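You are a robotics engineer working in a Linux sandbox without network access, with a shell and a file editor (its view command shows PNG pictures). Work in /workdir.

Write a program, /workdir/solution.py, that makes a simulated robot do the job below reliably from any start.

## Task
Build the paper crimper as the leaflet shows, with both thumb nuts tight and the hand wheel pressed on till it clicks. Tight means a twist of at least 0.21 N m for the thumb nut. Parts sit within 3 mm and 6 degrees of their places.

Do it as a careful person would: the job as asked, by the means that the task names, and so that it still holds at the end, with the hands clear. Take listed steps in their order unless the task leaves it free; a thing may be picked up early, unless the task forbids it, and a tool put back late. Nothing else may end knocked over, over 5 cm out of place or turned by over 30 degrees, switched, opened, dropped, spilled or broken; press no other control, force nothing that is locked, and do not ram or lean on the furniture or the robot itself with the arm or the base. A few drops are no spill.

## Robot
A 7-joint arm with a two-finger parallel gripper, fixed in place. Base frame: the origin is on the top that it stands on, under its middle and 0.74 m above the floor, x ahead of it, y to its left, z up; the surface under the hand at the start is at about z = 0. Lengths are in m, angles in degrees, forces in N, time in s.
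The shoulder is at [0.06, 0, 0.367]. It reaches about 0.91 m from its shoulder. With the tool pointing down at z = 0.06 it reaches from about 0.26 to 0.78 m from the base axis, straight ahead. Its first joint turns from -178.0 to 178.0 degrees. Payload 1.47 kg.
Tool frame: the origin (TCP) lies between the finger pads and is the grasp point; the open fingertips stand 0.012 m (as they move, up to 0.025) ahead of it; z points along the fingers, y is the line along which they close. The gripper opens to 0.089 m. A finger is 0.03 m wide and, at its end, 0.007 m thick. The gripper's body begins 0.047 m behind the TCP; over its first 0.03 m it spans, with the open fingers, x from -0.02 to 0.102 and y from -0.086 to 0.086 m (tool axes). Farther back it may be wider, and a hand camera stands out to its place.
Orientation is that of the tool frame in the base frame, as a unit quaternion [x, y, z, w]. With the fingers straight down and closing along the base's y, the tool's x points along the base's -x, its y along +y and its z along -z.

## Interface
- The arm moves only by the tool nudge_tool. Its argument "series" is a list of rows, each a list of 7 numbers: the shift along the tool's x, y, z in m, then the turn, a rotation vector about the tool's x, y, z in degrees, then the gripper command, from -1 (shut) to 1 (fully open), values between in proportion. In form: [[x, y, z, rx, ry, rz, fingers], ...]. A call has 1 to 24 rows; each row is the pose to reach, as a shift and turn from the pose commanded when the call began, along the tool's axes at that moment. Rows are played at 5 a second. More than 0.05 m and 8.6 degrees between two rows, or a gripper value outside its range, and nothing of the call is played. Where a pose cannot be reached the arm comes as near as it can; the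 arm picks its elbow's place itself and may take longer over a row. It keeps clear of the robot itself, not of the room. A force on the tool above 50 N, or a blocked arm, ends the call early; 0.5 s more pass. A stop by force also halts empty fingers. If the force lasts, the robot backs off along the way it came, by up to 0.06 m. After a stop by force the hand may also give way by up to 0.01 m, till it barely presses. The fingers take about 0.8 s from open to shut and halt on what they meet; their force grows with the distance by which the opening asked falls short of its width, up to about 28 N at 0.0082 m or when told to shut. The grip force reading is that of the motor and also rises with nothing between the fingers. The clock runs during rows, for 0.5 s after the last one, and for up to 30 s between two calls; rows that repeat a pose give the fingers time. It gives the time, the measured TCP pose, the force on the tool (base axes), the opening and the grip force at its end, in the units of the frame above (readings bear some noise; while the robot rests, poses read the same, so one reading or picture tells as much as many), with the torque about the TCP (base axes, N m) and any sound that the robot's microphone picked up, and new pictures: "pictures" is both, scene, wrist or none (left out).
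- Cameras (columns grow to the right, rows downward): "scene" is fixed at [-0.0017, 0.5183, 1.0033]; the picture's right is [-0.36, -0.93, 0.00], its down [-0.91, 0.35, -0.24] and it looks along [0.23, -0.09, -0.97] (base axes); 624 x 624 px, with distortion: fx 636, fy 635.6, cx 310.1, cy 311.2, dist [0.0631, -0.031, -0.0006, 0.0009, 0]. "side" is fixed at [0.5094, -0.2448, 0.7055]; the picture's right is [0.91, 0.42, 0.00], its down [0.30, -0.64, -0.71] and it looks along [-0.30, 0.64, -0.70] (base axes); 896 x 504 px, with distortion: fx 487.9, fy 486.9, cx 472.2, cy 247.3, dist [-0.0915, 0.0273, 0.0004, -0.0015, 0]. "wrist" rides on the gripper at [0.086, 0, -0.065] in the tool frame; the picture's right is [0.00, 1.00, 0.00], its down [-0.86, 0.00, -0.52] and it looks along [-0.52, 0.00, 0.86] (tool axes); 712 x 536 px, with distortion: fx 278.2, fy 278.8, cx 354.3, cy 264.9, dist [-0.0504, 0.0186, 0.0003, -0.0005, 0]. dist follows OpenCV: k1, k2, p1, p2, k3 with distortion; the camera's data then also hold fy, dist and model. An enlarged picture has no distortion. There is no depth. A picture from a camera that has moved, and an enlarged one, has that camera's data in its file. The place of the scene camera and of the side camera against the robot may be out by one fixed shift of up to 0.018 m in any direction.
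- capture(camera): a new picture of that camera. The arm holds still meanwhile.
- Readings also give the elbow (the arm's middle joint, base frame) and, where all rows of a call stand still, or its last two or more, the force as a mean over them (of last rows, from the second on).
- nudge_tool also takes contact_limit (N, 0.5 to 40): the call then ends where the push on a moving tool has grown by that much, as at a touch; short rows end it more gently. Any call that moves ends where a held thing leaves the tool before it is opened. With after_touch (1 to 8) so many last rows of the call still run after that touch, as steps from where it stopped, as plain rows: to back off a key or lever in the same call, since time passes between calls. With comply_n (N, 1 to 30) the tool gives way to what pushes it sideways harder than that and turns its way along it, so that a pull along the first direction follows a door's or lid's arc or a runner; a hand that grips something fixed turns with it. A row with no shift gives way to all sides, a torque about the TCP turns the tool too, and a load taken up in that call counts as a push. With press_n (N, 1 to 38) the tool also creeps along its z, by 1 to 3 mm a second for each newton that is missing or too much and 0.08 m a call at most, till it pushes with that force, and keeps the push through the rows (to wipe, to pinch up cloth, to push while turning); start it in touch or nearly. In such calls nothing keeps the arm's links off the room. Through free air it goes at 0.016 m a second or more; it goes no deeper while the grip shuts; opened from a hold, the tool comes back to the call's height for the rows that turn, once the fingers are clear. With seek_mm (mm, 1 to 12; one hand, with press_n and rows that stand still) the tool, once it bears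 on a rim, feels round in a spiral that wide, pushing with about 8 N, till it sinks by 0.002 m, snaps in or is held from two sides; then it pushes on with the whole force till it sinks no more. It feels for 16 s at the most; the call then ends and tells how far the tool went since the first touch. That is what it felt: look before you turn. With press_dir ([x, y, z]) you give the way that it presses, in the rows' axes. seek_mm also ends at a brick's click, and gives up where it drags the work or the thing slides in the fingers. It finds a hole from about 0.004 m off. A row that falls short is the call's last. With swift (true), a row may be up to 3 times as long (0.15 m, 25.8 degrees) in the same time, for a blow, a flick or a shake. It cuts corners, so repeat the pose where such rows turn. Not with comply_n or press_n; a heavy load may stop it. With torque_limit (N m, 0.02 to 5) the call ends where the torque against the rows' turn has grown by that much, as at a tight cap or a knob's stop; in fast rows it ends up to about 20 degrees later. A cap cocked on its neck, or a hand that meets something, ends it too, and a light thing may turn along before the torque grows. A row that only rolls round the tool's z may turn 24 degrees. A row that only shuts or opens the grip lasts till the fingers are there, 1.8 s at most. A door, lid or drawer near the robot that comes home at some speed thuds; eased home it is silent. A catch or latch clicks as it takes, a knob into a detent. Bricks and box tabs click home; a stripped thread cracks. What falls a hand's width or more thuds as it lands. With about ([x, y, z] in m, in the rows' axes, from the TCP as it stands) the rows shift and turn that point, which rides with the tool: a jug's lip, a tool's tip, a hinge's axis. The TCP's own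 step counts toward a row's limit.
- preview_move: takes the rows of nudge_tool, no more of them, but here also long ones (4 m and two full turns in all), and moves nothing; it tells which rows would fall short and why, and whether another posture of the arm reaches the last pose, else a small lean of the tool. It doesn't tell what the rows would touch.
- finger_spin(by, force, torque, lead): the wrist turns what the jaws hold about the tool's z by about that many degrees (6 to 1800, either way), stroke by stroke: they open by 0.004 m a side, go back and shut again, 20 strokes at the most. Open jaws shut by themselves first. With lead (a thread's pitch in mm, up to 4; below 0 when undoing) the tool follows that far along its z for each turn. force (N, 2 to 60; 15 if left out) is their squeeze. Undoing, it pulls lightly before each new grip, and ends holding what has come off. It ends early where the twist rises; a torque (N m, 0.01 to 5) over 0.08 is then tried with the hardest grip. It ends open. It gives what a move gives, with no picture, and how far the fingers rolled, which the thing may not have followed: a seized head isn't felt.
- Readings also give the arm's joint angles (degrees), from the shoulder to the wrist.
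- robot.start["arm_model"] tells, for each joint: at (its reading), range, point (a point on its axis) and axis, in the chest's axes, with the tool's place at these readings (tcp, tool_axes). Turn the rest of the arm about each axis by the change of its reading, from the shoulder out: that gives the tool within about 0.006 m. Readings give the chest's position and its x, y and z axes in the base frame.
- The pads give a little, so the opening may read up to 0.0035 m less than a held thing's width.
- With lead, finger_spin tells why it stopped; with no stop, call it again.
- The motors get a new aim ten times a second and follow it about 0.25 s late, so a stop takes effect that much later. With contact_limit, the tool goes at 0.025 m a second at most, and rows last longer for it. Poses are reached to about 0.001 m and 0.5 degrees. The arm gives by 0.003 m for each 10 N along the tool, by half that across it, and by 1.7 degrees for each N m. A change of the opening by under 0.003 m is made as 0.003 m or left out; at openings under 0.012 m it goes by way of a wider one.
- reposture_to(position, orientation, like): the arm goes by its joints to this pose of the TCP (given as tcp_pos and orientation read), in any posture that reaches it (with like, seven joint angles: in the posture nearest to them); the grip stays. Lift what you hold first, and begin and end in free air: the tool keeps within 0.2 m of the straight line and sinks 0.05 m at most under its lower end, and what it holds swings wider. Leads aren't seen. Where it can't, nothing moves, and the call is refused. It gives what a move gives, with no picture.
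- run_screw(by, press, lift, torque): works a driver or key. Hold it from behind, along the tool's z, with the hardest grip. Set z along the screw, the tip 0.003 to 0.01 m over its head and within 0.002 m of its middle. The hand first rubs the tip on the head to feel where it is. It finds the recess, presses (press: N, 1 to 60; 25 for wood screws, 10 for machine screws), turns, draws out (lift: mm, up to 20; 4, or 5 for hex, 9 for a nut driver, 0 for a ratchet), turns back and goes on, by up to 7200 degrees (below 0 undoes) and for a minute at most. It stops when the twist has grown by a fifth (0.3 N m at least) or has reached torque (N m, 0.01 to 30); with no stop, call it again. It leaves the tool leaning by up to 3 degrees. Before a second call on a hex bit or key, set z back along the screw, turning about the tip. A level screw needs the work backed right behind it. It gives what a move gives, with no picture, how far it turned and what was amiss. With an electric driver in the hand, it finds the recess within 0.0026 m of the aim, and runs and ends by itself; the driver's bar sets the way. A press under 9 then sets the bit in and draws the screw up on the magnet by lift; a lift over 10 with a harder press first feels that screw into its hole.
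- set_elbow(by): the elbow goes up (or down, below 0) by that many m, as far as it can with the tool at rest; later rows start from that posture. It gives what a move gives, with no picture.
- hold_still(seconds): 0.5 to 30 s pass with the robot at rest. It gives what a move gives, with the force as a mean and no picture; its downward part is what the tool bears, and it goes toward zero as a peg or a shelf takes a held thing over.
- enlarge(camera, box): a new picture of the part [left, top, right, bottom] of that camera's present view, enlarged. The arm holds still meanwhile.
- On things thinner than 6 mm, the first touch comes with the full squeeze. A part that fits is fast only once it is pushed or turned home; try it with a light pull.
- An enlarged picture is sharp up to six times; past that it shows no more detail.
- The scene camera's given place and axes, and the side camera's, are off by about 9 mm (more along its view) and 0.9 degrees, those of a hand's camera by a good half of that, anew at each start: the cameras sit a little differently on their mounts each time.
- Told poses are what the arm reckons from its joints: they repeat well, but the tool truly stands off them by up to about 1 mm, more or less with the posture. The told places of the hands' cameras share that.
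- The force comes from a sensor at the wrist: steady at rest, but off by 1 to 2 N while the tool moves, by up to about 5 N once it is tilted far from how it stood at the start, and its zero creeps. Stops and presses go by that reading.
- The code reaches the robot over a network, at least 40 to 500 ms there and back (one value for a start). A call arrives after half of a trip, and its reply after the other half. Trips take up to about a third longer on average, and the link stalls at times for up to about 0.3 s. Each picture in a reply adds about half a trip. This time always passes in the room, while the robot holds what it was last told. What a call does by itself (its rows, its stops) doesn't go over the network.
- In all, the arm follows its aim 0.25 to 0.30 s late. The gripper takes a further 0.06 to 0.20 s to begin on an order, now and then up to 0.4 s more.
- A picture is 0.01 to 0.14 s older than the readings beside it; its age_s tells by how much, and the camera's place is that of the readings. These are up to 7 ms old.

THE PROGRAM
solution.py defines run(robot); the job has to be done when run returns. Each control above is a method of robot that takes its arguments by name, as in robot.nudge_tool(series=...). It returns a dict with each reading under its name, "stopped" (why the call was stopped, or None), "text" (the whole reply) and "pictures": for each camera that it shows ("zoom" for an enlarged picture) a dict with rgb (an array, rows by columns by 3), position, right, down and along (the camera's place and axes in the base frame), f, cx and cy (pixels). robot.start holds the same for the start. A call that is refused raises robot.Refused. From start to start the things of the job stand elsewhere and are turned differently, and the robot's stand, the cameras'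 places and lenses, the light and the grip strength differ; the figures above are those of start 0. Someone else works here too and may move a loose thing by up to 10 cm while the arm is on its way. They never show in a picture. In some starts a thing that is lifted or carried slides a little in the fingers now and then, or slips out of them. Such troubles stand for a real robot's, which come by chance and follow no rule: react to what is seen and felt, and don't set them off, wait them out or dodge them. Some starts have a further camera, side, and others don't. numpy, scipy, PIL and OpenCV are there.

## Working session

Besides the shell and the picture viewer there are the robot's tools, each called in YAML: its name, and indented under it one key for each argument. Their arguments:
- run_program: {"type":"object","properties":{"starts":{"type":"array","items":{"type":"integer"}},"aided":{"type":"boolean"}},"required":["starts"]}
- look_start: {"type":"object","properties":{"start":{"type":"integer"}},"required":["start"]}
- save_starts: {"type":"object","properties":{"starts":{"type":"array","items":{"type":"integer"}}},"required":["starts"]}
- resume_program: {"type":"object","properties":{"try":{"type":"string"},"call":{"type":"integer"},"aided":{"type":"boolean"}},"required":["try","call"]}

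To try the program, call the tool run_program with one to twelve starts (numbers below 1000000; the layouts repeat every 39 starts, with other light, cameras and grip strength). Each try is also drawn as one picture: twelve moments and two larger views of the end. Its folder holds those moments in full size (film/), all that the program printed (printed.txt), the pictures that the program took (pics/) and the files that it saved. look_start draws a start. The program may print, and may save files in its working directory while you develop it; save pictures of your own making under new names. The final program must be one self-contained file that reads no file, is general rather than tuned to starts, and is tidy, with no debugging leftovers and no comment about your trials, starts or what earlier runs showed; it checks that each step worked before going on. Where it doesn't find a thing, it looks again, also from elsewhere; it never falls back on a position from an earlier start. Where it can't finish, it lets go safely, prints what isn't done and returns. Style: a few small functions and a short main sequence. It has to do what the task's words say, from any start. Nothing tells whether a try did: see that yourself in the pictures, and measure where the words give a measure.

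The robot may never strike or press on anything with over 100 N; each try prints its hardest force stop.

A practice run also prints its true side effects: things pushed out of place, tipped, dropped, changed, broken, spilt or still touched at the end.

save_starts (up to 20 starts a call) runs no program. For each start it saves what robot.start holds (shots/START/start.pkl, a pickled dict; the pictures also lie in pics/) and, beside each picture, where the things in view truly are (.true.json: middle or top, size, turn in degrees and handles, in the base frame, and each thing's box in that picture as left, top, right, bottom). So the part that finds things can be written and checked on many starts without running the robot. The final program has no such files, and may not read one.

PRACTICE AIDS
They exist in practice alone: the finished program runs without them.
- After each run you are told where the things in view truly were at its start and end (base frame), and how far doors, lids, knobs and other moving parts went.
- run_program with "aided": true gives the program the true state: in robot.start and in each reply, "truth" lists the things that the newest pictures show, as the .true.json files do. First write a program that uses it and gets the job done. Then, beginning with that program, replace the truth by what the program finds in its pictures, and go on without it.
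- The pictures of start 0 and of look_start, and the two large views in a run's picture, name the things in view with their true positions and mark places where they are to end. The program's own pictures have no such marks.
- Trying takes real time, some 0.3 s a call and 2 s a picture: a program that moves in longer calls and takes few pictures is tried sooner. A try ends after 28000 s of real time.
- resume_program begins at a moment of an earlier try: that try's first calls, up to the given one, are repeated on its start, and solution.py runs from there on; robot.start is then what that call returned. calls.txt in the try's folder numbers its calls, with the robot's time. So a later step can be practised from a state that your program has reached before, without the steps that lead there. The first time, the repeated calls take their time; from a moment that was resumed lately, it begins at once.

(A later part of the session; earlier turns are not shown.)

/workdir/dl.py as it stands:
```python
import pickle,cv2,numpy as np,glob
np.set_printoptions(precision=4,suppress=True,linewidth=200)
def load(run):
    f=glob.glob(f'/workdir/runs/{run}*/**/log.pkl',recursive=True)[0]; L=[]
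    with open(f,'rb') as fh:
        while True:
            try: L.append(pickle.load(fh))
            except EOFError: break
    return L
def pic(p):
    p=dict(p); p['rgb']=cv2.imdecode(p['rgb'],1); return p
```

```bash
cd /workdir; wc -l src/*.py dev.py dv.py dl.py; cat src/10_geom.py src/20_parts.py
```

```text
  157 src/10_geom.py
  112 src/20_parts.py
  179 src/30_vision.py
  135 src/35_search.py
  166 src/40_arm.py
   37 src/45_plan.py
  166 src/50_bench.py
  301 src/55_job.py
   60 dev.py
   24 dv.py
   11 dl.py
 1348 total
import functools

import cv2
import numpy as np
from scipy.ndimage import gaussian_filter1d
from scipy.optimize import least_squares
from scipy.spatial.transform import Rotation

MM = 0.001
CELL = 1.5 * MM  # of the plan views in which parts are looked for
X, Y, Z = np.eye(3)


# ---------------------------------------------------------------- poses

def pose(at=(0, 0, 0), turn=(0, 0, 0)):
    """4 x 4 pose from a place and a rotation vector in degrees."""
    T = np.eye(4)
    T[:3, :3] = Rotation.from_rotvec(np.asarray(turn, float), degrees=True).as_matrix()
    T[:3, 3] = at
    return T


def inv(T):
    return np.linalg.inv(T)


def apply(T, points):
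    return np.asarray(points, float) @ T[:3, :3].T + T[:3, 3]


def turn_of(T):
    return Rotation.from_matrix(T[:3, :3]).as_rotvec(degrees=True)


def yaw_of(T):
    return np.degrees(np.arctan2(T[1, 0], T[0, 0]))


def unit(v):
    return v / np.maximum(np.linalg.norm(v, axis=-1, keepdims=True), 1e-12)


def dot(a, b):
    return np.sum(a * b, axis=-1)


def wrap(angle, period=360):
    return (angle + period / 2) % period - period / 2


# ---------------------------------------------------------------- solids

def rect(u0, u1, v0, v1):
    return np.array([[u0, v0], [u1, v0], [u1, v1], [u0, v1]], float)


def ring(radius, u=0, v=0, sides=24, start=0):
    a = np.radians(start + np.arange(sides) * 360 / sides)
    return np.c_[u + radius * np.cos(a), v + radius * np.sin(a)]


class Prism:
    """An outline (mm, anticlockwise) with holes, drawn out along z or along x.
    A faint one hides what is behind it but shows no edges; step is the gap between the points on its edges."""

    def __init__(self, outline, low, high, along='z', holes=(), bevel=0.0, faint=False, step=None):
        self.loops = [np.asarray(outline, float) * MM] + [h[::-1] * MM for h in holes]
        self.low, self.high = sorted((low * MM, high * MM))
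        self.axes = np.array([X, Y, Z] if along == 'z' else [Y, Z, X])
        self.bevel, self.faint, self.step = bevel * MM, faint, step
        self.a = np.concatenate(self.loops)
        self.b = np.concatenate([np.roll(loop, -1, 0) for loop in self.loops])

    def covers(self, uv):
        u, v = uv[..., :1], uv[..., 1:2]
        a, d = self.a, self.b - self.a
        spans = (a[:, 1] > v) != (self.b[:, 1] > v)
        crossing = a[:, 0] + (v - a[:, 1]) * d[:, 0] / np.where(d[:, 1] == 0, 1, d[:, 1])
        return np.sum(spans & (u < crossing), -1) % 2 == 1

    def holds(self, points):
        q = points @ self.axes.T
        return (q[:, 2] > self.low) & (q[:, 2] < self.high) & self.covers(q)

    def blocks(self, eye, points):
        """Which of the sight lines from the eye to the points pass through the prism."""
        e, d = self.axes @ eye, (points - eye) @ self.axes.T
        dz = np.where(np.abs(d[:, 2]) < 1e-9, 1e-9, d[:, 2])
        t = np.sort(np.c_[self.low - e[2], self.high - e[2]] / dz[:, None], 1).clip(0, 1)
        side, w = self.b - self.a, self.a - e[:2]
        det = d[:, :1] * side[:, 1] - d[:, 1:2] * side[:, 0]
        det = np.where(np.abs(det) < 1e-15, 1e-15, det)
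        along = (w[:, 0] * side[:, 1] - w[:, 1] * side[:, 0]) / det
        across = (w[:, 0] * d[:, 1:2] - w[:, 1] * d[:, :1]) / det
        wall = ((across >= 0) & (across <= 1) & (along > t[:, :1]) & (along < t[:, 1:])).any(1)
        return (t[:, 1] > t[:, 0]) & (wall | self.covers(e[:2] + t[:, :1] * d[:, :2]))

    def edges(self, step):
        """Rows of: point, direction, the two faces' normals, bevel, whether it is a mere facet."""
        rows = []

        def line(p, q, n1, n2, facet, bevel):
            count = max(1, round(np.linalg.norm(q - p) / step))
            for s in (np.arange(count) + 0.5) / count:
                rows.append(np.r_[(np.array([p + s * (q - p), unit(q - p), n1, n2]) @ self.axes).ravel(),
                                  bevel, facet])

        for loop in self.loops:
            ahead = np.roll(loop, -1, 0)
            normals = unit(np.c_[(ahead - loop)[:, 1], (loop - ahead)[:, 0], np.zeros(len(loop))])
            for p, q, n, before in zip(loop, ahead, normals, np.roll(normals, 1, 0)):
                line(np.r_[p, self.low], np.r_[q, self.low], n, -Z, 0, self.bevel)
                line(np.r_[p, self.high], np.r_[q, self.high], n, Z, 0, self.bevel)
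                facet, convex = n @ before > 0.85, np.cross(before, n)[2] > 0
                if convex or not facet:
                    line(np.r_[p, self.low], np.r_[p, self.high], before, n if convex else -n,
                         facet, self.bevel * (convex and not facet))
        return np.array(rows)


class Shape:
    """A union of prisms, with points along its edges."""

    def __init__(self, prisms, step=2.5):
        self.prisms = prisms
        rows = []
        for prism in (prism for prism in prisms if not prism.faint):
            e = prism.edges((prism.step or step) * MM)
            p, n1, n2 = e[:, :3], e[:, 6:9] * 0.05 * MM, e[:, 9:12] * 0.05 * MM
            others = [o for o in prisms if o is not prism and not o.faint]
            one, two, both = (np.any([o.holds(p + d) for o in others] + [np.zeros(len(p), bool)], 0)
                              for d in (n1 - n2, n2 - n1, n1 + n2))
            e[both, 12] = 0
            rows.append(e[np.where(both, one != two, ~one & ~two)])
        e = np.concatenate(rows)
        self.points, self.dirs, self.n1, self.n2 = np.split(e[:, :12], 4, 1)
        self.bevel, self.facet = e[:, 12], e[:, 13] > 0

    def blocks(self, eye, points):
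        hidden = np.zeros(len(points), bool)
        for prism in self.prisms:
            hidden[~hidden] = prism.blocks(eye, points[~hidden])
        return hidden

    def outline(self, eye):
        """The edge points that an eye sees, their directions, and which lie on the silhouette."""
        sight = unit(eye - self.points)
        front1, front2 = dot(self.n1, sight) > 0, dot(self.n2, sight) > 0
        rim = front1 != front2
        keep = np.flatnonzero(rim | (front1 & ~self.facet))
        keep = keep[~self.blocks(eye, self.points[keep] + 0.4 * MM * sight[keep])]
        middle = (self.n1 + self.n2)[keep]
        out = unit(np.cross(self.dirs[keep], sight[keep]))
        out = np.where(rim[keep, None], out * np.sign(dot(out, middle))[:, None], unit(middle))
        inset = middle / (1 + dot(self.n1, self.n2)[keep, None])
        return self.points[keep] + self.bevel[keep, None] * (out - inset), self.dirs[keep], rim[keep]


# ---------------------------------------------------------------- the kit
# Sizes in mm. Every part has its x along the rollers and its z up, as it sits in the crimper.

def frame_shape():
    prisms = [Prism(rect(-92, 92, -75, 75), 2, 14, bevel=2)]
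    upright = [[-28, 14], [28, 14], [28, 108], [12.45, 108], [12.45, 36], [-12.45, 36], [-12.45, 108], [-28, 108]]
    for end in (1, -1):
        prisms += [Prism(upright, 75 * end, 85 * end, 'x', bevel=1.1),
                   Prism(ring(4, 80 * end, -20.2 * end, sides=36), 108, 129, step=0.8)]
        for side in (1, -1):
            prisms += [Prism(ring(9, 26 * end, 45 * side), 14, 64), Prism(ring(4, 26 * end, 45 * side), 64, 68.5)]
    return Shape(prisms)


def block_shape(height, below, above):
    """A bearing block: a web between two flanges, with a notch below, above or both."""
    arc = ring(5.35, sides=16)[:9]

    def outline(half):
        return np.vstack([[-half, 0], *[arc[::-1]] * below, [half, 0],
                          [half, height], *[arc * [1, -1] + [0, height]] * above, [-half, height]])

    return Shape([Prism(outline(12), -5.4, 5.4, 'x', bevel=0.5)]
                 + [Prism(outline(16), 5.4 * end, 9.45 * end, 'x', bevel=0.5) for end in (1, -1)], step=1)


def roller_shape(reach):
    steps = [(5, -92, -70), (8, -70, -50), (18, -50, 50), (8, 50, 70), (5, 70, reach)]
    return Shape([Prism(ring(radius), low, high, 'x') for radius, low, high in steps], step=1.5)


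def table_shape():
    plate = Prism(rect(-50, 50, -24, 24), 0, 6, holes=[ring(4.4, 26), ring(4.4, -26)], bevel=1)
    return Shape([plate] + [Prism(rect(x, x + 8, -24, 24), 6, 19.8, bevel=1) for x in (-50, 42)], step=1.5)


def bridge_shape():
    plate = Prism(rect(-91, 91, -30, 30), 0, 8, holes=[ring(4.93, 80, -20.2), ring(4.93, -80, 20.2)])
    return Shape([plate, Prism(rect(-34.5, 34.5, -7, 7), 8, 28, bevel=2)], step=1.5)


def nut_shape():
    return Shape([Prism(ring(14, sides=12), 5, 15, holes=[ring(4.35)]),
                  Prism(ring(8), 0, 5, holes=[ring(4.35)])], step=1)


def wheel_shape():
    return Shape([Prism(ring(25, sides=16), -11.2, 11.2, 'x', holes=[ring(5.55)]),
                  Prism(ring(21), 10, 14.4, 'x', faint=True), Prism(ring(14.2), 14.5, 14.7, 'x')], step=1)


def hand_shape(opening):
    """The fingers and the palm, in the tool's axes."""
    gap, tip = opening / 2 / MM, fingertip(opening) / MM
    prisms = [Prism(rect(-21, 21, -60, 60), -90, -46)]
    for inner, outer, low, high in ((gap, gap + 8, tip - 14, tip), (gap, gap + 12, tip - 38, tip - 14),
                                    (gap + 3, gap + 40, -46, tip - 38)):
        prisms += [Prism(rect(-16.5, 16.5, *sorted((inner * side, outer * side))), low, high) for side in (1, -1)]
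    return Shape(prisms, step=12)


def fingertip(opening):
    """How far the fingertips stand ahead of the TCP."""
    return np.sqrt(54.7 ** 2 - (opening / 2 / MM - 9.4) ** 2) * MM - 30 * MM


def turns_about(axis, count):
    return [pose(turn=axis * 360 * i / count) for i in range(count)]


class Kind:
    """A sort of part. It looks the same after turns about z and rolls about x, so many to the circle, and may
    have fallen over by a quarter turn about an axis. Its body is the box (mm) that bears its colour;
    what lies beyond its mark along x tells its two ends apart."""

    def __init__(self, name, shape, colour, turns, rolls=1, falls=None, body=None, mark=None):
        self.name, self.shape, self.colour, self.mark = name, shape, colour, mark
        low, high = shape.points.min(0), shape.points.max(0)
        self.size, self.middle = high - low, Z * (low + high) / 2
        self.body = self.size if body is None else np.array(body) * MM
        self.corners = np.array(np.meshgrid(*zip(low, high))).reshape(3, -1).T
        self.turns = [self.about(turn @ roll) for turn in turns_about(Z, turns) for roll in turns_about(X, rolls)]
        self.rests = [self.stood(pose(turn=turn)) for turn in ([0 * Z] if falls is None else [0 * Z, 90 * falls])]

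    def about(self, turn):
        return pose(self.middle) @ turn @ pose(-self.middle)

    def stood(self, turn, at=(0, 0, 0)):
        """The pose in which the part, so turned, rests on a tray or the mat."""
        T = turn @ pose(-self.middle)
        return pose([at[0], at[1], 3 * MM - apply(T, self.shape.points)[:, 2].min()]) @ T

    def box(self, T, scale):
        """The corners of a box round the part, whichever way round it lies."""
        return apply(T, self.middle + scale * np.vstack([self.corners - self.middle, self.middle - self.corners]))

    def uprightness(self, T):
        return max((T @ turn)[2, 2] for turn in self.turns)


FRAME = Kind('crimper frame', frame_shape(), 'teal', 2)
SADDLE = Kind('brass saddle', block_shape(16, False, True), 'brass', 2, falls=X)
SPACER = Kind('white spacer', block_shape(36.4, True, True), 'white', 2, 2, falls=Y)
KEEPER = Kind('black keeper', block_shape(19, True, False), 'black', 2, falls=X)
DRIVE = Kind('drive roller', roller_shape(114), 'steel', 1, 18, body=(100, 36, 36), mark=96)
TOP = Kind('top roller', roller_shape(92), 'pink', 2, 18, body=(100, 36, 36))
TABLE = Kind('feed table', table_shape(), 'white', 2, falls=X)
BRIDGE = Kind('crimper bridge', bridge_shape(), 'teal', 2)
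NUT = Kind('thumb nut', nut_shape(), 'brass', 12, falls=X)
WHEEL = Kind('hand wheel', wheel_shape(), 'black', 1, 16, falls=Y, mark=14.4)
```

```bash
cd /workdir; cat src/30_vision.py src/35_search.py
```

```text
# ---------------------------------------------------------------- seeing

def camera_pose(picture):
    T = pose(picture['position'])
    T[:3, :3] = Rotation.from_matrix(np.c_[picture['right'], picture['down'], picture['along']]).as_matrix()
    return T


class Camera:
    """The wrist camera: its lens, its place on the tool as told, and as measured."""

    def __init__(self, picture, tool):
        self.f, self.centre = picture['f'], np.array([picture['cx'], picture['cy']])
        self.size = np.array(picture['rgb'].shape[1::-1])
        self.told = inv(tool) @ camera_pose(picture)
        self.mount = self.told.copy()

    def box_round(self, tool, points):
        """The part of the picture, in the picture's own shape, that holds the points."""
        q = apply(inv(tool @ self.mount), points)
        uv = (q[:, :2] / np.maximum(q[:, 2:], 0.02) * self.f + self.centre).clip(0, self.size)
        size = self.size * np.clip(np.max((np.ptp(uv, axis=0) + 24) / self.size), 1 / 6, 1)
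        corner = ((uv.min(0) + uv.max(0) - size) / 2).clip(0, self.size - size)
        return [int(v) for v in (*corner, *(corner + size))]


class View:
    """An undistorted picture, and where the tool stood when it was taken."""

    def __init__(self, camera, picture, tcp, opening):
        self.camera, self.rgb = camera, picture['rgb']
        self.f, self.centre = picture['f'], np.array([picture['cx'], picture['cy']])
        self.size = np.array(self.rgb.shape[1::-1])
        self.image = np.sqrt(self.rgb.astype(np.float32) + 4) * 16
        self.tool = camera_pose(picture) @ inv(camera.told)
        self.tool[:3, 3] = tcp
        self.hand = hand_shape(opening)

    @property
    def eye(self):
        return self.tool @ self.camera.mount

    def pixels(self, points):
        q = apply(inv(self.eye), points)
        return q[..., :2] / np.maximum(q[..., 2:], 1e-3) * self.f + self.centre

    def on_plane(self, pixel, height):
        """The point at that height that a pixel shows."""
        ray = self.eye[:3, :3] @ np.r_[(pixel - self.centre) / self.f, 1]
        return self.eye[:3, 3] + ray * (height - self.eye[2, 3]) / ray[2]

    def shows(self, points, others=()):
        """Which points lie in the picture, hidden neither by the hand nor by the other things."""
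        uv, eye = self.pixels(points), self.eye[:3, 3]
        seen = (uv > 4).all(1) & (uv < self.size - 4).all(1)
        nearer = points + unit(eye - points) * 0.8 * MM
        for shape, T in [(self.hand, self.tool)] + [(kind.shape, T) for kind, T in others]:
            seen[seen] = ~shape.blocks(apply(inv(T), eye), apply(inv(T), nearer[seen]))
        return seen

    def edges(self, kind, T, others=()):
        """The edge points of a part that show: places, pixels and normals in the picture."""
        points, dirs, _ = kind.shape.outline(apply(inv(T), self.eye[:3, 3]))
        points, dirs = apply(T, points), dirs @ T[:3, :3].T
        seen = self.shows(points, others)
        points, uv = points[seen], self.pixels(points[seen])
        along = unit(self.pixels(points + dirs[seen] * 0.1 * MM) - uv)
        return points, uv, along[:, ::-1] * [-1, 1]

    def contrast(self, uv, normals, reach):
        """How sharply the colour changes along each normal, pixel by pixel from -reach to reach."""
        steps = np.arange(-reach - 4, reach + 5)[None, :, None] * normals[:, None] + uv[:, None]
        strip = 0
        for aside in range(-3, 4):
            grid = (steps + aside * normals[:, None, ::-1] * [-1, 1]).astype(np.float32)
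            strip = strip + cv2.remap(self.image, grid, None, cv2.INTER_LINEAR, borderMode=cv2.BORDER_REPLICATE)
        return np.linalg.norm(gaussian_filter1d(strip / 7, 1.0, axis=1, order=1), axis=2)[:, 4:-4]


def nearest_edges(contrast):
    """Per row, how far from the middle the likeliest edge lies, and whether there is one."""
    reach = contrast.shape[1] // 2
    before, here, after = contrast[:, :-2], contrast[:, 1:-1], contrast[:, 2:]
    offsets = np.arange(1 - reach, reach) + 0.5 * (before - after) / np.minimum(before - 2 * here + after, -1e-6)
    peaks = (here > before) & (here >= after) & (here > 1.5)
    merit = peaks * np.minimum(here, 8) * np.exp(-0.5 * (offsets / (0.6 * reach)) ** 2)
    best = np.arange(len(merit)), merit.argmax(1)
    return offsets[best], merit[best] > 0


def rarity(normals):
    """Weights, summing to 1, that let the few edges across a long part count as much as the many along it."""
    weights = dot(normals @ np.linalg.inv(normals.T @ normals + 0.06 * len(normals) * np.eye(2)), normals)
    return weights / weights.sum()


def edge_rows(views, kind, T, axes, others, reach):
    """For all edge points: how far they move (pixels for each mm or degree of the part),
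    the contrast along their normals, and their weights."""
    slopes, contrasts, weights = [np.zeros((0, 6))], [np.zeros((0, 2 * reach + 1))], [[]]
    for view in views:
        points, uv, normals = view.edges(kind, T, others)
        if len(points):
            q = apply(inv(view.eye), points)
            push = np.c_[normals, -dot(normals, q[:, :2]) / q[:, 2]] * view.f / q[:, 2:] @ view.eye[:3, :3].T @ axes
            lever = (points - apply(T, kind.middle)) @ axes
            slopes.append(np.c_[push * MM, np.radians(np.cross(lever, push))])
            contrasts.append(view.contrast(uv, normals, reach))
            weights.append(rarity(normals) * len(normals))
    return np.vstack(slopes), np.vstack(contrasts), np.concatenate(weights)


def shifted(kind, T, step, axes):
    """A pose after a step (mm, degrees) along and about the axes, through the part's middle."""
    pivot = pose(apply(T, kind.middle))
    pivot[:3, :3] = axes
    return pivot @ pose(step[:3] * MM, step[3:]) @ inv(pivot) @ T


def best_step(slopes, contrast, weights, spread):
    """The step, within about twice the spread, that lays the most edge points on edges."""
    reach, rng = contrast.shape[1] // 2, np.random.default_rng(0)
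    pick = np.searchsorted(np.cumsum(weights), np.linspace(0, weights.sum(), 402)[1:-1])
    merit = contrast[pick] / (contrast[pick] + 4)
    merit -= gaussian_filter1d(merit, 6, axis=1)
    steps = np.zeros((1, 6))
    for scale, blur in ((1, 2.5), (0.4, 2), (0.2, 1.2), (0.1, 0.7)):
        tried = steps[rng.integers(len(steps), size=2500)] + rng.normal(size=(2500, 6)) * spread * scale
        steps = np.vstack([steps, tried])
        columns = np.rint(steps @ slopes[pick].T + reach).astype(int).clip(0, 2 * reach)
        score = gaussian_filter1d(merit, blur, axis=1)[np.arange(len(pick)), columns].mean(1)
        steps = steps[np.argsort(0.001 * np.sum((steps / spread) ** 2, 1) - score)[:25]]
    return steps[0]


def fit(views, kind, T, spread, others=(), axes=np.eye(3)):
    """Refine a part's pose, known to the spread (mm, degrees), till its edges lie on those in the views.
    Gives the pose and the share of its edge points that were found."""
    spread, total, share = np.asarray(spread, float), np.zeros(6), 0.0
    for reach in (48, 8, 5, 4, 4):
        slopes, contrast, weights = edge_rows(views, kind, T, axes, others, reach)
        if len(slopes) < 20:
            return T, 0.0
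        if reach > 8:
            step = best_step(slopes, contrast, weights, spread)
        else:
            offsets, found = nearest_edges(contrast)
            step, scale = np.zeros(6), reach / 4
            for _ in range(8):
                weighted = slopes.T * found / (1 + ((offsets - slopes @ step) / scale) ** 2) ** 2 / (10 * scale ** 2)
                step = np.linalg.solve(weighted @ slopes + np.diag(spread ** -2),
                                       weighted @ offsets - total / spread ** 2)
            tolerance = np.clip(0.35 * np.linalg.norm(slopes[:, :3], axis=1), 1.5, 2.5)
            share = np.average(found & (np.abs(offsets - slopes @ step) < tolerance), weights=weights)
        T, total = shifted(kind, T, step, axes), total + step
    return T, share


def calibrate(camera, sightings):
    """Set the camera's place on the tool so that the frame, as fitted in several views, stands in one place,
    level on the bench. Gives that place and the worst disagreement."""
    seen = [(view.tool, inv(view.eye) @ T) for view, T in sightings]

    def solution(x):
        return camera.told @ pose(x[:3] * MM, x[3:6]), pose(x[6:9] * MM, x[9:]) @ pose(turn=Z * yaw)

    def misses(x):
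        mount, frame = solution(x)
        gaps = [pose(-FRAME.middle) @ inv(frame) @ tool @ mount @ T @ pose(FRAME.middle) for tool, T in seen]
        return np.concatenate([np.r_[gap[:3, 3] / (0.3 * MM), turn_of(gap) / 0.1] for gap in gaps]
                              + [x[:3] / 10, x[3:6] / 0.6, x[8:9] / 1.5, x[9:11] / 0.1])

    first = sightings[0][1]
    yaw = yaw_of(first)
    best = least_squares(misses, np.r_[np.zeros(6), first[:2, 3] / MM, np.zeros(4)], loss='soft_l1')
    camera.mount, frame = solution(best.x)
    return frame, np.abs(best.fun).max()


def ramp(x, zero, one):
    return np.clip((x - zero) / (one - zero), 0, 1)


def likeness(rgb, colour):
    """How much each pixel looks like the colour, from 0 to 1."""
    hue, saturation, value = cv2.split(cv2.cvtColor(cv2.blur(rgb, (2, 2)).astype(np.float32) + 4, cv2.COLOR_RGB2HSV))
    grey, shade = ramp(saturation, 0.32, 0.2), np.log(value)
    if colour in ('white', 'black', 'grey'):
        return grey * {'white': ramp(shade, 4.3, 5.5), 'black': ramp(shade, 5.0, 3.6), 'grey': 1}[colour]
    if colour == 'steel':
        return 0.5 * grey * ramp(cv2.blur(np.abs(shade - cv2.blur(shade, (7, 7))), (5, 5)), 0.01, 0.1)
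    middle, width, least = {'teal': (190, 24, 0.12), 'pink': (347, 30, 0.2), 'brass': (46, 22, 0.42),
                            'green': (148, 32, 0.1)}[colour]
    return ramp(np.abs(wrap(hue - middle)), width, 0.6 * width) * ramp(saturation, least, least + 0.12)


def grain(rgb):
    """The direction of the edge through each pixel, as a complex number of twice its angle."""
    shade = np.sqrt(rgb.astype(np.float32) + 4) * 16
    slope = np.sum((np.gradient(shade, axis=1) + 1j * np.gradient(shade, axis=0)) ** 2, 2)
    return -slope / (np.abs(slope) + 16)


def lattice(columns, rows):
    return np.dstack([*np.mgrid[-rows:rows + 1, -columns:columns + 1][::-1] * CELL, np.zeros((2 * rows + 1, 2 * columns + 1))])


@functools.cache
def stencils(kind, rest):
    """A part at rest as seen from above: the height of its edges and, for each yaw, their grain, its footprint
    and the grain of its flutes."""
    T, size = kind.rests[rest], np.abs(kind.rests[rest][:3, :3]) @ kind.body
    points, dirs, _ = kind.shape.outline(apply(inv(T), 5 * Z))
    level = np.abs(dirs @ T[2, :3]) < 0.5
    points, dirs = apply(T, points[level]), dirs[level] @ T[:3, :3].T
    radius, found = int((np.linalg.norm(points[:, :2], axis=1).max() + 10 * MM) / CELL), {}
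    for yaw in range(0, 180, 10 if radius < 40 else 5):
        turn, edges = pose(turn=Z * yaw), np.zeros((2 * radius + 1,) * 2, complex)
        at = np.rint(apply(turn, points) / CELL).astype(int) + radius
        np.add.at(edges, (at[:, 1], at[:, 0]), (apply(turn, dirs) @ [1, 1j, 0]) ** 2 * rarity(dirs[:, :2]))
        beyond = (np.abs(apply(inv(turn), lattice(radius, radius))) - size / 2).max(2)
        inside, around = beyond < 0, (beyond > 4 * MM) & (beyond < 10 * MM)
        flutes = inside / inside.sum() * np.exp(2j * np.radians(yaw))
        found[yaw] = np.float32([edges.real, edges.imag, inside / inside.sum() - around / around.sum()]
                                + [flutes.real, flutes.imag] * (kind is DRIVE))
    return np.median(points[:, 2]), found


def plan_view(view, height):
    """The view laid out on a level plane: its cells' places, their colours, and which of them are in the view."""
    grid = apply(pose(view.on_plane(view.size / 2, height), Z * yaw_of(view.eye)), lattice(230, 190))
    uv = view.pixels(grid).astype(np.float32)
    plan = cv2.remap(view.rgb, uv, None, cv2.INTER_LINEAR, borderMode=cv2.BORDER_REPLICATE)
    return grid, plan, ((uv > 0) & (uv < view.size)).all(2)


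def roomiest(view):
    """How much room there is on the bare cutting mat, and where."""
    grid, plan, known = plan_view(view, 2 * MM)
    room = cv2.distanceTransform(np.uint8(known & (cv2.blur(likeness(plan, 'green'), (5, 5)) > 0.4)), cv2.DIST_L2, 5)
    room = np.minimum(room * CELL, np.linalg.norm(grid, axis=2) - 0.27)
    return room.max(), grid.reshape(-1, 3)[room.argmax()]


@functools.cache
def candidates(view, kind, rest):
    """Scores and poses of the places on the bench that look most like a part at rest, by edges and colour."""
    height, by_yaw = stencils(kind, rest)
    grid, plan, known = plan_view(view, height)
    edges = grain(plan) * known
    flutes = edges * likeness(plan, 'grey')
    layers = np.float32([edges.real, edges.imag, likeness(plan, kind.colour), flutes.real, flutes.imag])
    scores = np.array([sum(cv2.filter2D(layer, -1, kernel) for layer, kernel in zip(layers, kernels)) * known
                       for kernels in by_yaw.values()])
    best, found = scores.max(0), []
    for _ in range(8):
        i, j = np.unravel_index(best.argmax(), best.shape)
        yaw = yaw_of(view.eye) + list(by_yaw)[scores[:, i, j].argmax()]
        found.append((best[i, j], pose(grid[i, j] * [1, 1, 0], Z * yaw) @ kind.rests[rest]))
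        cv2.circle(best, (int(j), int(i)), int((kind.body.min() / 2 + 15 * MM) / CELL), 0, -1)
    return found


def slide(view, kind, T):
    """Turn and shift a part on the bench till its edges run most like those in the view. Gives score and pose."""
    field, best = grain(view.rgb), (0, T)
    shifts = np.mgrid[-20:21, -20:21].reshape(2, -1).T
    middle, step = apply(T, kind.middle), np.degrees(3.5 * MM / np.linalg.norm(kind.corners - kind.middle, axis=1).max())
    for yaw in np.add.outer((0, 90), step * np.arange(-4, 5)).ravel():
        turned = shifted(kind, T, np.r_[0, 0, 0, Z * yaw], np.eye(3))
        _, uv, normals = view.edges(kind, turned)
        if len(uv) > 20:
            some = np.searchsorted(np.cumsum(rarity(normals)), np.linspace(0, 1, 202)[1:-1])
            at = (np.rint(uv[some]).astype(int) + shifts[:, None]).clip(0, view.size - 1)
            scores = -np.real(field[at[..., 1], at[..., 0]] @ (normals[some] @ [1, -1j]) ** 2) / len(some)
            if scores.max() > best[0]:
                shift = view.on_plane(view.pixels(middle) + shifts[scores.argmax()], middle[2]) - middle
                best = scores.max(), pose(shift) @ turned
    return best[0] * view.shows(apply(best[1], kind.corners)).mean(), best[1]


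def mark_seen(view, kind, T):
    """Above 0 if the part's marked end shows where this pose puts it, below 0 if it is missing there."""
    points, uv, normals = view.edges(kind, T)
    marked = apply(inv(T), points)[:, 0] > kind.mark * MM
    return np.median(view.contrast(uv[marked], normals[marked], 3).max(1)) - 4.7 if marked.sum() > 8 else 0


def identify(view, kind, T, spread, others):
    """Fit a part that may lie some way off this pose, or end for end. Gives its pose and the share found."""
    shifts = (0, -14, 14) if kind in (DRIVE, TOP) else (0,)
    T, _ = max((fit([view], kind, T @ pose(X * x * MM), spread, others) for x in shifts), key=lambda seen: seen[1])
    if kind.mark:
        T = max((T, T @ pose(turn=Z * 180)), key=lambda T: mark_seen(view, kind, T))
    return fit([view], kind, T, spread / 2, others)


@functools.cache
def look_alikes(kind):
    """The turns of a part after which it fills the same box but is not the same."""
    found = []
    for matrix in sorted(Rotation.create_group('O').as_matrix(), key=lambda matrix: -np.trace(matrix)):
        turn = kind.about(pose(turn=Rotation.from_matrix(matrix).as_rotvec(degrees=True)))
        known = any(np.allclose(turn, other @ same, atol=1e-6) for other in found for same in kind.turns)
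        if not known and np.allclose(np.abs(matrix) @ kind.size, kind.size, atol=5 * MM, rtol=0):
            found.append(turn)
    return found


def which_way_up(views, kind, T, spread, others):
    """Fit a part that may have fallen on any side. Gives its pose and the share found."""
    return max((fit(views, kind, T @ turn, spread, others) for turn in look_alikes(kind)), key=lambda seen: seen[1])
```

```bash
cd /workdir; cat src/40_arm.py src/45_plan.py src/50_bench.py
```

```text
# ---------------------------------------------------------------- moving

FULL_OPENING = 0.0887
CLEAR = 0.22  # a height of the TCP at which hand and load pass over everything on the bench
SHOULDER = np.array([0.06, 0, 0.367])


def facing_down(at, heading, pitch=0):
    """A tool pose with the fingers down and the camera towards the heading, raised by the pitch."""
    return pose(at, Z * heading) @ pose(turn=X * 180) @ pose(turn=Y * pitch)


def bearing(point):
    return np.degrees(np.arctan2(point[1], point[0] - SHOULDER[0]))


def stretch(T):
    """How far the wrist stands from the shoulder in a tool pose; 1 is the straight arm."""
    wrist = apply(T, -0.247 * Z) - SHOULDER
    return np.linalg.norm(wrist - 0.076 * unit(wrist - dot(wrist, T[:3, 2]) * T[:3, 2])) / 0.649


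def to_polar(T):
    """Radius, height, bearing, roll and lean of a tool pose. Mixing these keeps the wrist inside its range."""
    at, around = T[:3, 3], bearing(T[:3, 3])
    T = pose(turn=-Z * around) @ T
    lean = unit(np.cross(T[:3, 2], Z)) * np.degrees(np.arccos(np.clip(-T[2, 2], -1, 1)))
    return np.r_[np.linalg.norm((at - SHOULDER)[:2]), at[2], around, yaw_of(pose(turn=-lean) @ T), lean[:2]]


def from_polar(radius, height, around, roll, *lean):
    return pose(SHOULDER * X, Z * around) @ pose([radius, 0, height], [*lean, 0]) @ facing_down([0, 0, 0], roll)


def way_through(poses, step):
    """Poses, close enough for one row each, on the way through the given ones."""
    way = []
    for a, b in zip(map(to_polar, poses), map(to_polar, poses[1:])):
        d = b - a
        length = np.linalg.norm([d[0], d[1], np.radians(d[2]) * max(a[0], b[0])])
        count = int(max(length / step, (abs(d[2] + d[3]) + 0.5 * abs(d[2]) + np.linalg.norm(d[4:])) / 8)) + 1
        way += [from_polar(*(a + d * (i + 1) / count)) for i in range(count)]
    return way


def within_reach(tool):
    """The tool pose, leant about the fingertips as far as the arm's length calls for."""
    tip = pose(apply(tool, 20 * MM * Z), Z * bearing(tool[:3, 3]))
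    for lean in range(30):
        leant = tip @ pose(turn=-Y * lean) @ inv(tip) @ tool
        if stretch(leant) < 0.985:
            break
    return leant


def drawn_back(tool, by):
    return within_reach(within_reach(tool) @ pose(-by * Z))


def raised(tool, by):
    return within_reach(pose(Z * by) @ tool)


def overhead(T):
    """A pose near this one from which the arm can swing across the bench."""
    radius, height, around, roll, *_ = to_polar(T)
    return T if height > CLEAR else from_polar(np.clip(radius, 0.25, 0.66), CLEAR, around, roll, 0, 0)


class Mishap(Exception):
    """Something went wrong, and the step has to be begun anew."""


class Slip(Mishap):
    """The part has left the fingers."""


class Load:
    """A part in the fingers: its width there, its pose in the hand, and the pose that it was taken from."""

    def __init__(self, kind, width, held, source):
        self.kind, self.width, self.held, self.source = kind, width, held, source


class Arm:
    def __init__(self, robot):
        self.robot, self.now, self.asked = robot, robot.start, FULL_OPENING
        self.load, self.heard, self.blocked = None, '', []
        self.camera = Camera(robot.start['pictures']['wrist'], self.tool)

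    @property
    def tool(self):
        T = pose(self.now['tcp_pos'])
        T[:3, :3] = Rotation.from_quat(self.now['orientation']).as_matrix()
        return T

    @property
    def opening(self):
        return self.now['opening']

    def call(self, control, **arguments):
        """Work a control, listen, and notice if the load is gone. Tells whether the arm did as it was asked."""
        try:
            self.now = getattr(self.robot, control)(**arguments)
        except self.robot.Refused:
            return False
        self.heard += str(self.now.get('heard', ''))
        if self.load and self.opening < self.load.width / 2:
            self.load = None
            raise Slip('it slipped out of the fingers')
        return not self.now['stopped'] and 'out of reach' not in self.now['text']

    def play(self, poses, **options):
        """Go through the poses. Tells whether nothing stopped the arm."""
        start, fingers = self.tool, float(np.clip(2 * self.asked / FULL_OPENING - 1, -1, 1))
        for i in range(0, len(poses), 24):
            steps = [inv(start) @ T for T in poses[i:i + 24]]
            rows = [[*step[:3, 3].tolist(), *turn_of(step).tolist(), fingers] for step in steps]
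            if not self.call('nudge_tool', series=rows, **options):
                return False
            start = start @ steps[-1]
        return True

    def move(self, goal):
        """Go to the goal through free air, and come to rest."""
        if not self.play(way_through([self.tool, goal], 0.04) + [goal] * 2) and self.now['stopped']:
            raise Mishap('the arm was stopped on its way')

    def travel(self, goal):
        """Go up, across with the elbow upright, and down to the goal."""
        above = overhead(goal)
        if self.tool[2, 3] < CLEAR - 0.01:
            self.move(overhead(self.tool))
        _, _, around, roll, *_ = to_polar(above)
        if not self.call('reposture_to', position=above[:3, 3].tolist(), like=[around, 10, 0, 120, 0, 55, -roll],
                         orientation=Rotation.from_matrix(above[:3, :3]).as_quat().tolist()):
            self.move(above)
        if goal is not above:
            self.move(goal)
        else:
            self.play([goal] * 2)

    def feel(self, goal, limit, pace=2.5 * MM):
        """Creep to the goal, but stop at a push of the limit. Tells whether it got there."""
        return self.play(way_through([self.tool, goal], pace) + [goal], contact_limit=limit)

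    def set_fingers(self, opening):
        self.asked, self.load = opening, None
        self.play([self.tool] * 4)

    def let_go(self):
        """Open the fingers a little, draw them up, and open them fully."""
        self.set_fingers(self.opening + 9 * MM)
        self.move(raised(self.tool, max(0.04, 0.165 - self.tool[2, 3])))
        self.asked = FULL_OPENING
        self.move(raised(self.tool, 0.03))

    def enlarge(self, box):
        picture = self.robot.enlarge(camera='wrist', box=box)['pictures']['zoom']
        return View(self.camera, picture, self.now['tcp_pos'], self.opening)

    def view(self, points):
        """An enlarged wrist picture of the points."""
        return self.enlarge(self.camera.box_round(self.tool, points))


# ---------------------------------------------------------------- the leaflet

HALF_FINGER = 15.5  # mm


class Step:
    """A part, its place in the frame, from how far off it goes in, its width and how it may be held,
    and how far short of its place it slides freely (mm). A grip is the fingertips' lowest point on the part,
    a heading, a pitch and a roll about the part's x."""

    def __init__(self, kind, place, entry, width, grips, free=0, end=1):
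        self.kind, self.width, self.entry, self.free = kind, width * MM, np.array(entry) * MM, free * MM
        self.place = pose(turn=Z * 90 * (1 - end)) @ pose(np.array(place) * MM)
        self.grips = [self.grip(*grip) for grip in grips]

    def grip(self, tip, heading, pitch, roll=0):
        middle = (tip + Z * HALF_FINGER * abs(np.sin(np.radians(pitch)))) * MM
        return pose(turn=X * roll) @ facing_down(middle, heading, pitch) @ pose(-Z * fingertip(self.width))


def pair(*details):
    return [Step(*details, end=end) for end in (1, -1)]


STEPS = [
    *pair(SADDLE, (80, 0, 36), 72 * Z, 19, [((0, 6, 7), 90, 0)]),
    Step(DRIVE, (0, 0, 52), 61 * Z, 36, [((0, 0, -6.8), 180, 12)]),
    *pair(SPACER, (80, 0, 52), 56 * Z, 19, [((0, 0, 22), 90, 0)]),
    Step(TOP, (0, 0, 88.4), 25 * Z, 36, [((0, 0, -6.8), 180, 12)]),
    *pair(KEEPER, (80, 0, 88.4), 20 * Z, 19, [((0, 0, 9.5), 90, 0)]),
    *pair(TABLE, (0, 45, 64), 6 * Z, 8, [((46, 0, 7.5), side, pitch) for pitch in (12, 24, 0, -12) for side in (90, -90)]),
    Step(BRIDGE, (0, 0, 108), 21 * Z, 14, [((0, 0, 10), heading, 0) for heading in (180, 0)]),
    *pair(NUT, (80, -20.2, 116), 13 * Z, 27, [((0, 0, 4.5), heading, 0) for heading in (90, 180, 270)], 8.3),
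    Step(WHEEL, (106.9, 0, 52), 18.5 * X, 49.6, [((9.5, 0, -6), 0, -4, roll) for roll in (0, 22.5, -22.5)], 10),
]


# ---------------------------------------------------------------- the bench

SURE = 0.6  # the share of a part's edges that must be found where it is taken to be
LEVEL, ANYHOW = np.array([5, 5, 2, 0.5, 0.5, 6]), np.array([5, 5, 5, 8, 8, 6])  # how far off a sighting may be


def look_outs(offset):
    """Tool poses from which the camera sees the near and the far part of the bench, all the way round."""
    rings = [(0.34, 0), (0.44, -35)]
    return [from_polar(radius, 0.33, around + offset, 0, 0, lean) for i, around in enumerate(range(85, -56, -35))
            for radius, lean in rings[::(-1) ** i]]


def surroundings(T):
    """Points round a place, for a view that shows some of what is near it."""
    return T[:3, 3] + 0.05 * np.array([X, Y, -X, -Y])


class Bench:
    """What is known of the bench: the frame's pose, the steps done, the views from the look-outs,
    the kinds of part that may have fallen over, and the spot on the mat where those are stood up."""

    def __init__(self, arm):
        self.arm, self.frame, self.done, self.survey, self.upset, self.spot = arm, None, [], {}, set(), None

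    def parts(self, frame):
        return [(step.kind, frame @ step.place) for step in self.done]

    @property
    def crimper(self):
        return [] if self.frame is None else [(FRAME, self.frame)] + self.parts(self.frame)

    def spread(self, kind):
        return ANYHOW if kind is TABLE or kind in self.upset else LEVEL

    def look_round(self, look_out):
        self.arm.asked = 0 if self.arm.load else FULL_OPENING
        self.arm.travel(look_out)
        view = self.arm.enlarge([110, 0, 602, 325])
        self.survey[look_out.tobytes()] = look_out, view
        return view

    def look_near(self, point):
        """Renew the view that shows a point best."""
        return self.look_round(min(self.survey.values(), key=lambda seen: np.linalg.norm(
            seen[1].pixels(point * [1, 1, 0]) - seen[1].size / 2))[0])

    def close_up(self, kind, T, roll):
        """A view of a part from close by, from the side that the roll gives."""
        at = apply(T, kind.middle)
        self.arm.travel(drawn_back(facing_down(at, bearing(at) + roll, 5), 0.15))
        return self.arm.view(kind.box(T, 1.5))

    def sightings(self, view, kind, misses):
        """Scores and poses of what looks like this kind in a view and has not twice proved to be something else."""
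        found = [seen for rest in range(len(kind.rests) if kind in self.upset else 1)
                 for seen in candidates(view, kind, rest)]
        shown = view.shows(np.array([apply(T, kind.middle) for _, T in found]), self.crimper * (kind is not FRAME))
        return sorted(((score, T) for (score, T), free in zip(found, shown) if free and score > 0.5
                       and sum(np.linalg.norm((T - miss)[:2, 3]) < 0.03 for miss in misses) < 2),
                      key=lambda seen: -seen[0])

    def examine(self, kind, T):
        """Look closely at a place where a part may be. Gives its pose there, or None."""
        view, others = self.arm.view(kind.box(T, 1.2)), self.parts(T) if kind is FRAME else self.crimper
        if kind in self.upset and not kind.mark:
            T, _ = which_way_up([view], kind, T, LEVEL, others)
        T, share = identify(view, kind, T, self.spread(kind), others)
        plain = kind is FRAME or view.shows(apply(T, kind.corners), others).mean() > 0.5
        return T if plain and share > SURE else None

    def find(self, kind):
        """Go to the most promising look-outs, and then to new ones, till a part of this kind is found."""
        def promise(seen):
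            return max((score for score, _ in self.sightings(seen[1], kind, misses)), default=0)

        misses = []
        for offset in [None] * bool(self.survey) + [0, 17]:
            for look_out in [] if offset is None else look_outs(offset):
                self.look_round(look_out)
            left = list(self.survey.values())
            for _ in range(4):
                left.sort(key=promise)
                view = self.look_round(left.pop()[0])
                slid = [(score, *slide(view, kind, T)) for score, T in self.sightings(view, kind, misses)[:4]]
                for _, _, sighted in sorted(slid, key=lambda seen: -seen[0] - 2 * seen[1])[:3]:
                    T = self.examine(kind, sighted)
                    if T is not None:
                        return T
                    misses.append(sighted)
            self.upset |= {kind} - {FRAME}
        raise Mishap('it is nowhere to be seen')

    def inspect(self, kind, T):
        """Look from two sides how a part lies that may have fallen over."""
        views = [self.close_up(kind, T, -50)]
        T, _ = identify(views[0], kind, T, ANYHOW, self.crimper)
        views.append(self.close_up(kind, T, 50))
        T, share = identify(views[1], kind, T, ANYHOW / 2, self.crimper)
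        if not kind.mark:
            T, share = which_way_up(views, kind, T, ANYHOW / 2, self.crimper)
        if share < SURE:
            raise Mishap('it is not where it was seen')
        return T

    def measure_frame(self):
        """Find the frame, and use it to measure where the camera sits on the hand."""
        T, sightings = self.find(FRAME), []
        for roll, pitch in ((-120, 15), (-40, -10), (40, 20), (120, 0)):
            self.arm.travel(facing_down(apply(T, 0.09 * Z), bearing(T[:3, 3]) + roll, pitch) @ pose(-0.15 * Z))
            view = self.arm.view(apply(T, FRAME.corners))
            seen, share = fit([view], FRAME, T, [10, 10, 10, 0.5, 0.5, 2])
            sightings += [(view, seen)] * int(share > SURE)
        if len(sightings) < 3:
            raise Mishap('it is not clear to see')
        frame, worst = calibrate(self.arm.camera, sightings)
        print('calibration', worst)
        if worst > 12:
            self.arm.camera.mount = self.arm.camera.told
            raise Mishap('it has moved')
        self.frame = min((frame @ turn for turn in FRAME.turns), key=lambda T: np.cross(T[:3, 3], T[:3, 0])[2])

    def follow_frame(self, view, spread, also=()):
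        """Correct the frame's pose by a view. Tells whether the frame was seen."""
        T, share = fit([view], FRAME, self.frame, [spread, spread, 0.2, 0.05, 0.05, spread / 2],
                       self.parts(self.frame) + list(also))
        if share > SURE - 0.1:
            self.frame = T
        return share > SURE - 0.1

    def sight_frame(self, step):
        """Look for the frame from above a part's place, then from beside it, then all over the bench."""
        load = self.arm.load
        for _ in range(3):
            for aside in (0, 0.12):
                tool = self.frame @ pose(step.entry + aside * Y) @ step.place @ inv(load.held if load else step.grips[0])
                self.arm.travel(overhead(tool))
                view = self.arm.view(apply(self.frame, FRAME.corners))
                if self.follow_frame(view, 4, [(load.kind, view.tool @ load.held)] if load else []):
                    return
            T = self.find(FRAME)
            self.frame = max((T @ turn for turn in FRAME.turns), key=lambda T: T[:3, 0] @ self.frame[:3, 0])
        raise Mishap('the frame is not where it was seen')

    def off_place(self, step, view, shorts=(0,), spread=1.5):
        """A part's pose against its place as a view shows it, or None if it isn't about there."""
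        kind, spread = step.kind, [spread] * 5 + [8 if step.kind is NUT else spread]
        self.follow_frame(view, 1.5, [(kind, self.frame @ step.place)])
        T, share = max((fit([view], kind, self.frame @ pose(short * step.entry) @ step.place, spread, self.crimper)
                        for short in shorts), key=lambda seen: seen[1])
        off = inv(self.frame @ step.place) @ T
        print('RESULT', kind.name, off[:3, 3] * 1000, turn_of(off), round(share, 2))
        return off if share > SURE + 0.08 else None

    def sits(self, step):
        """Look from up to three sides whether a part sits in its place."""
        T = self.frame @ step.place
        view = self.arm.view(np.vstack([step.kind.box(T, 1.3), surroundings(T)]))
        return seated(self.off_place(step, view)) or any(
            seated(self.off_place(step, self.close_up(step.kind, T, roll))) for roll in (-100, 100))


def seated(off):
    return off is not None and np.linalg.norm(off[:3, 3]) < 2.3 * MM and off[2, 2] > np.cos(np.radians(4.5))
```

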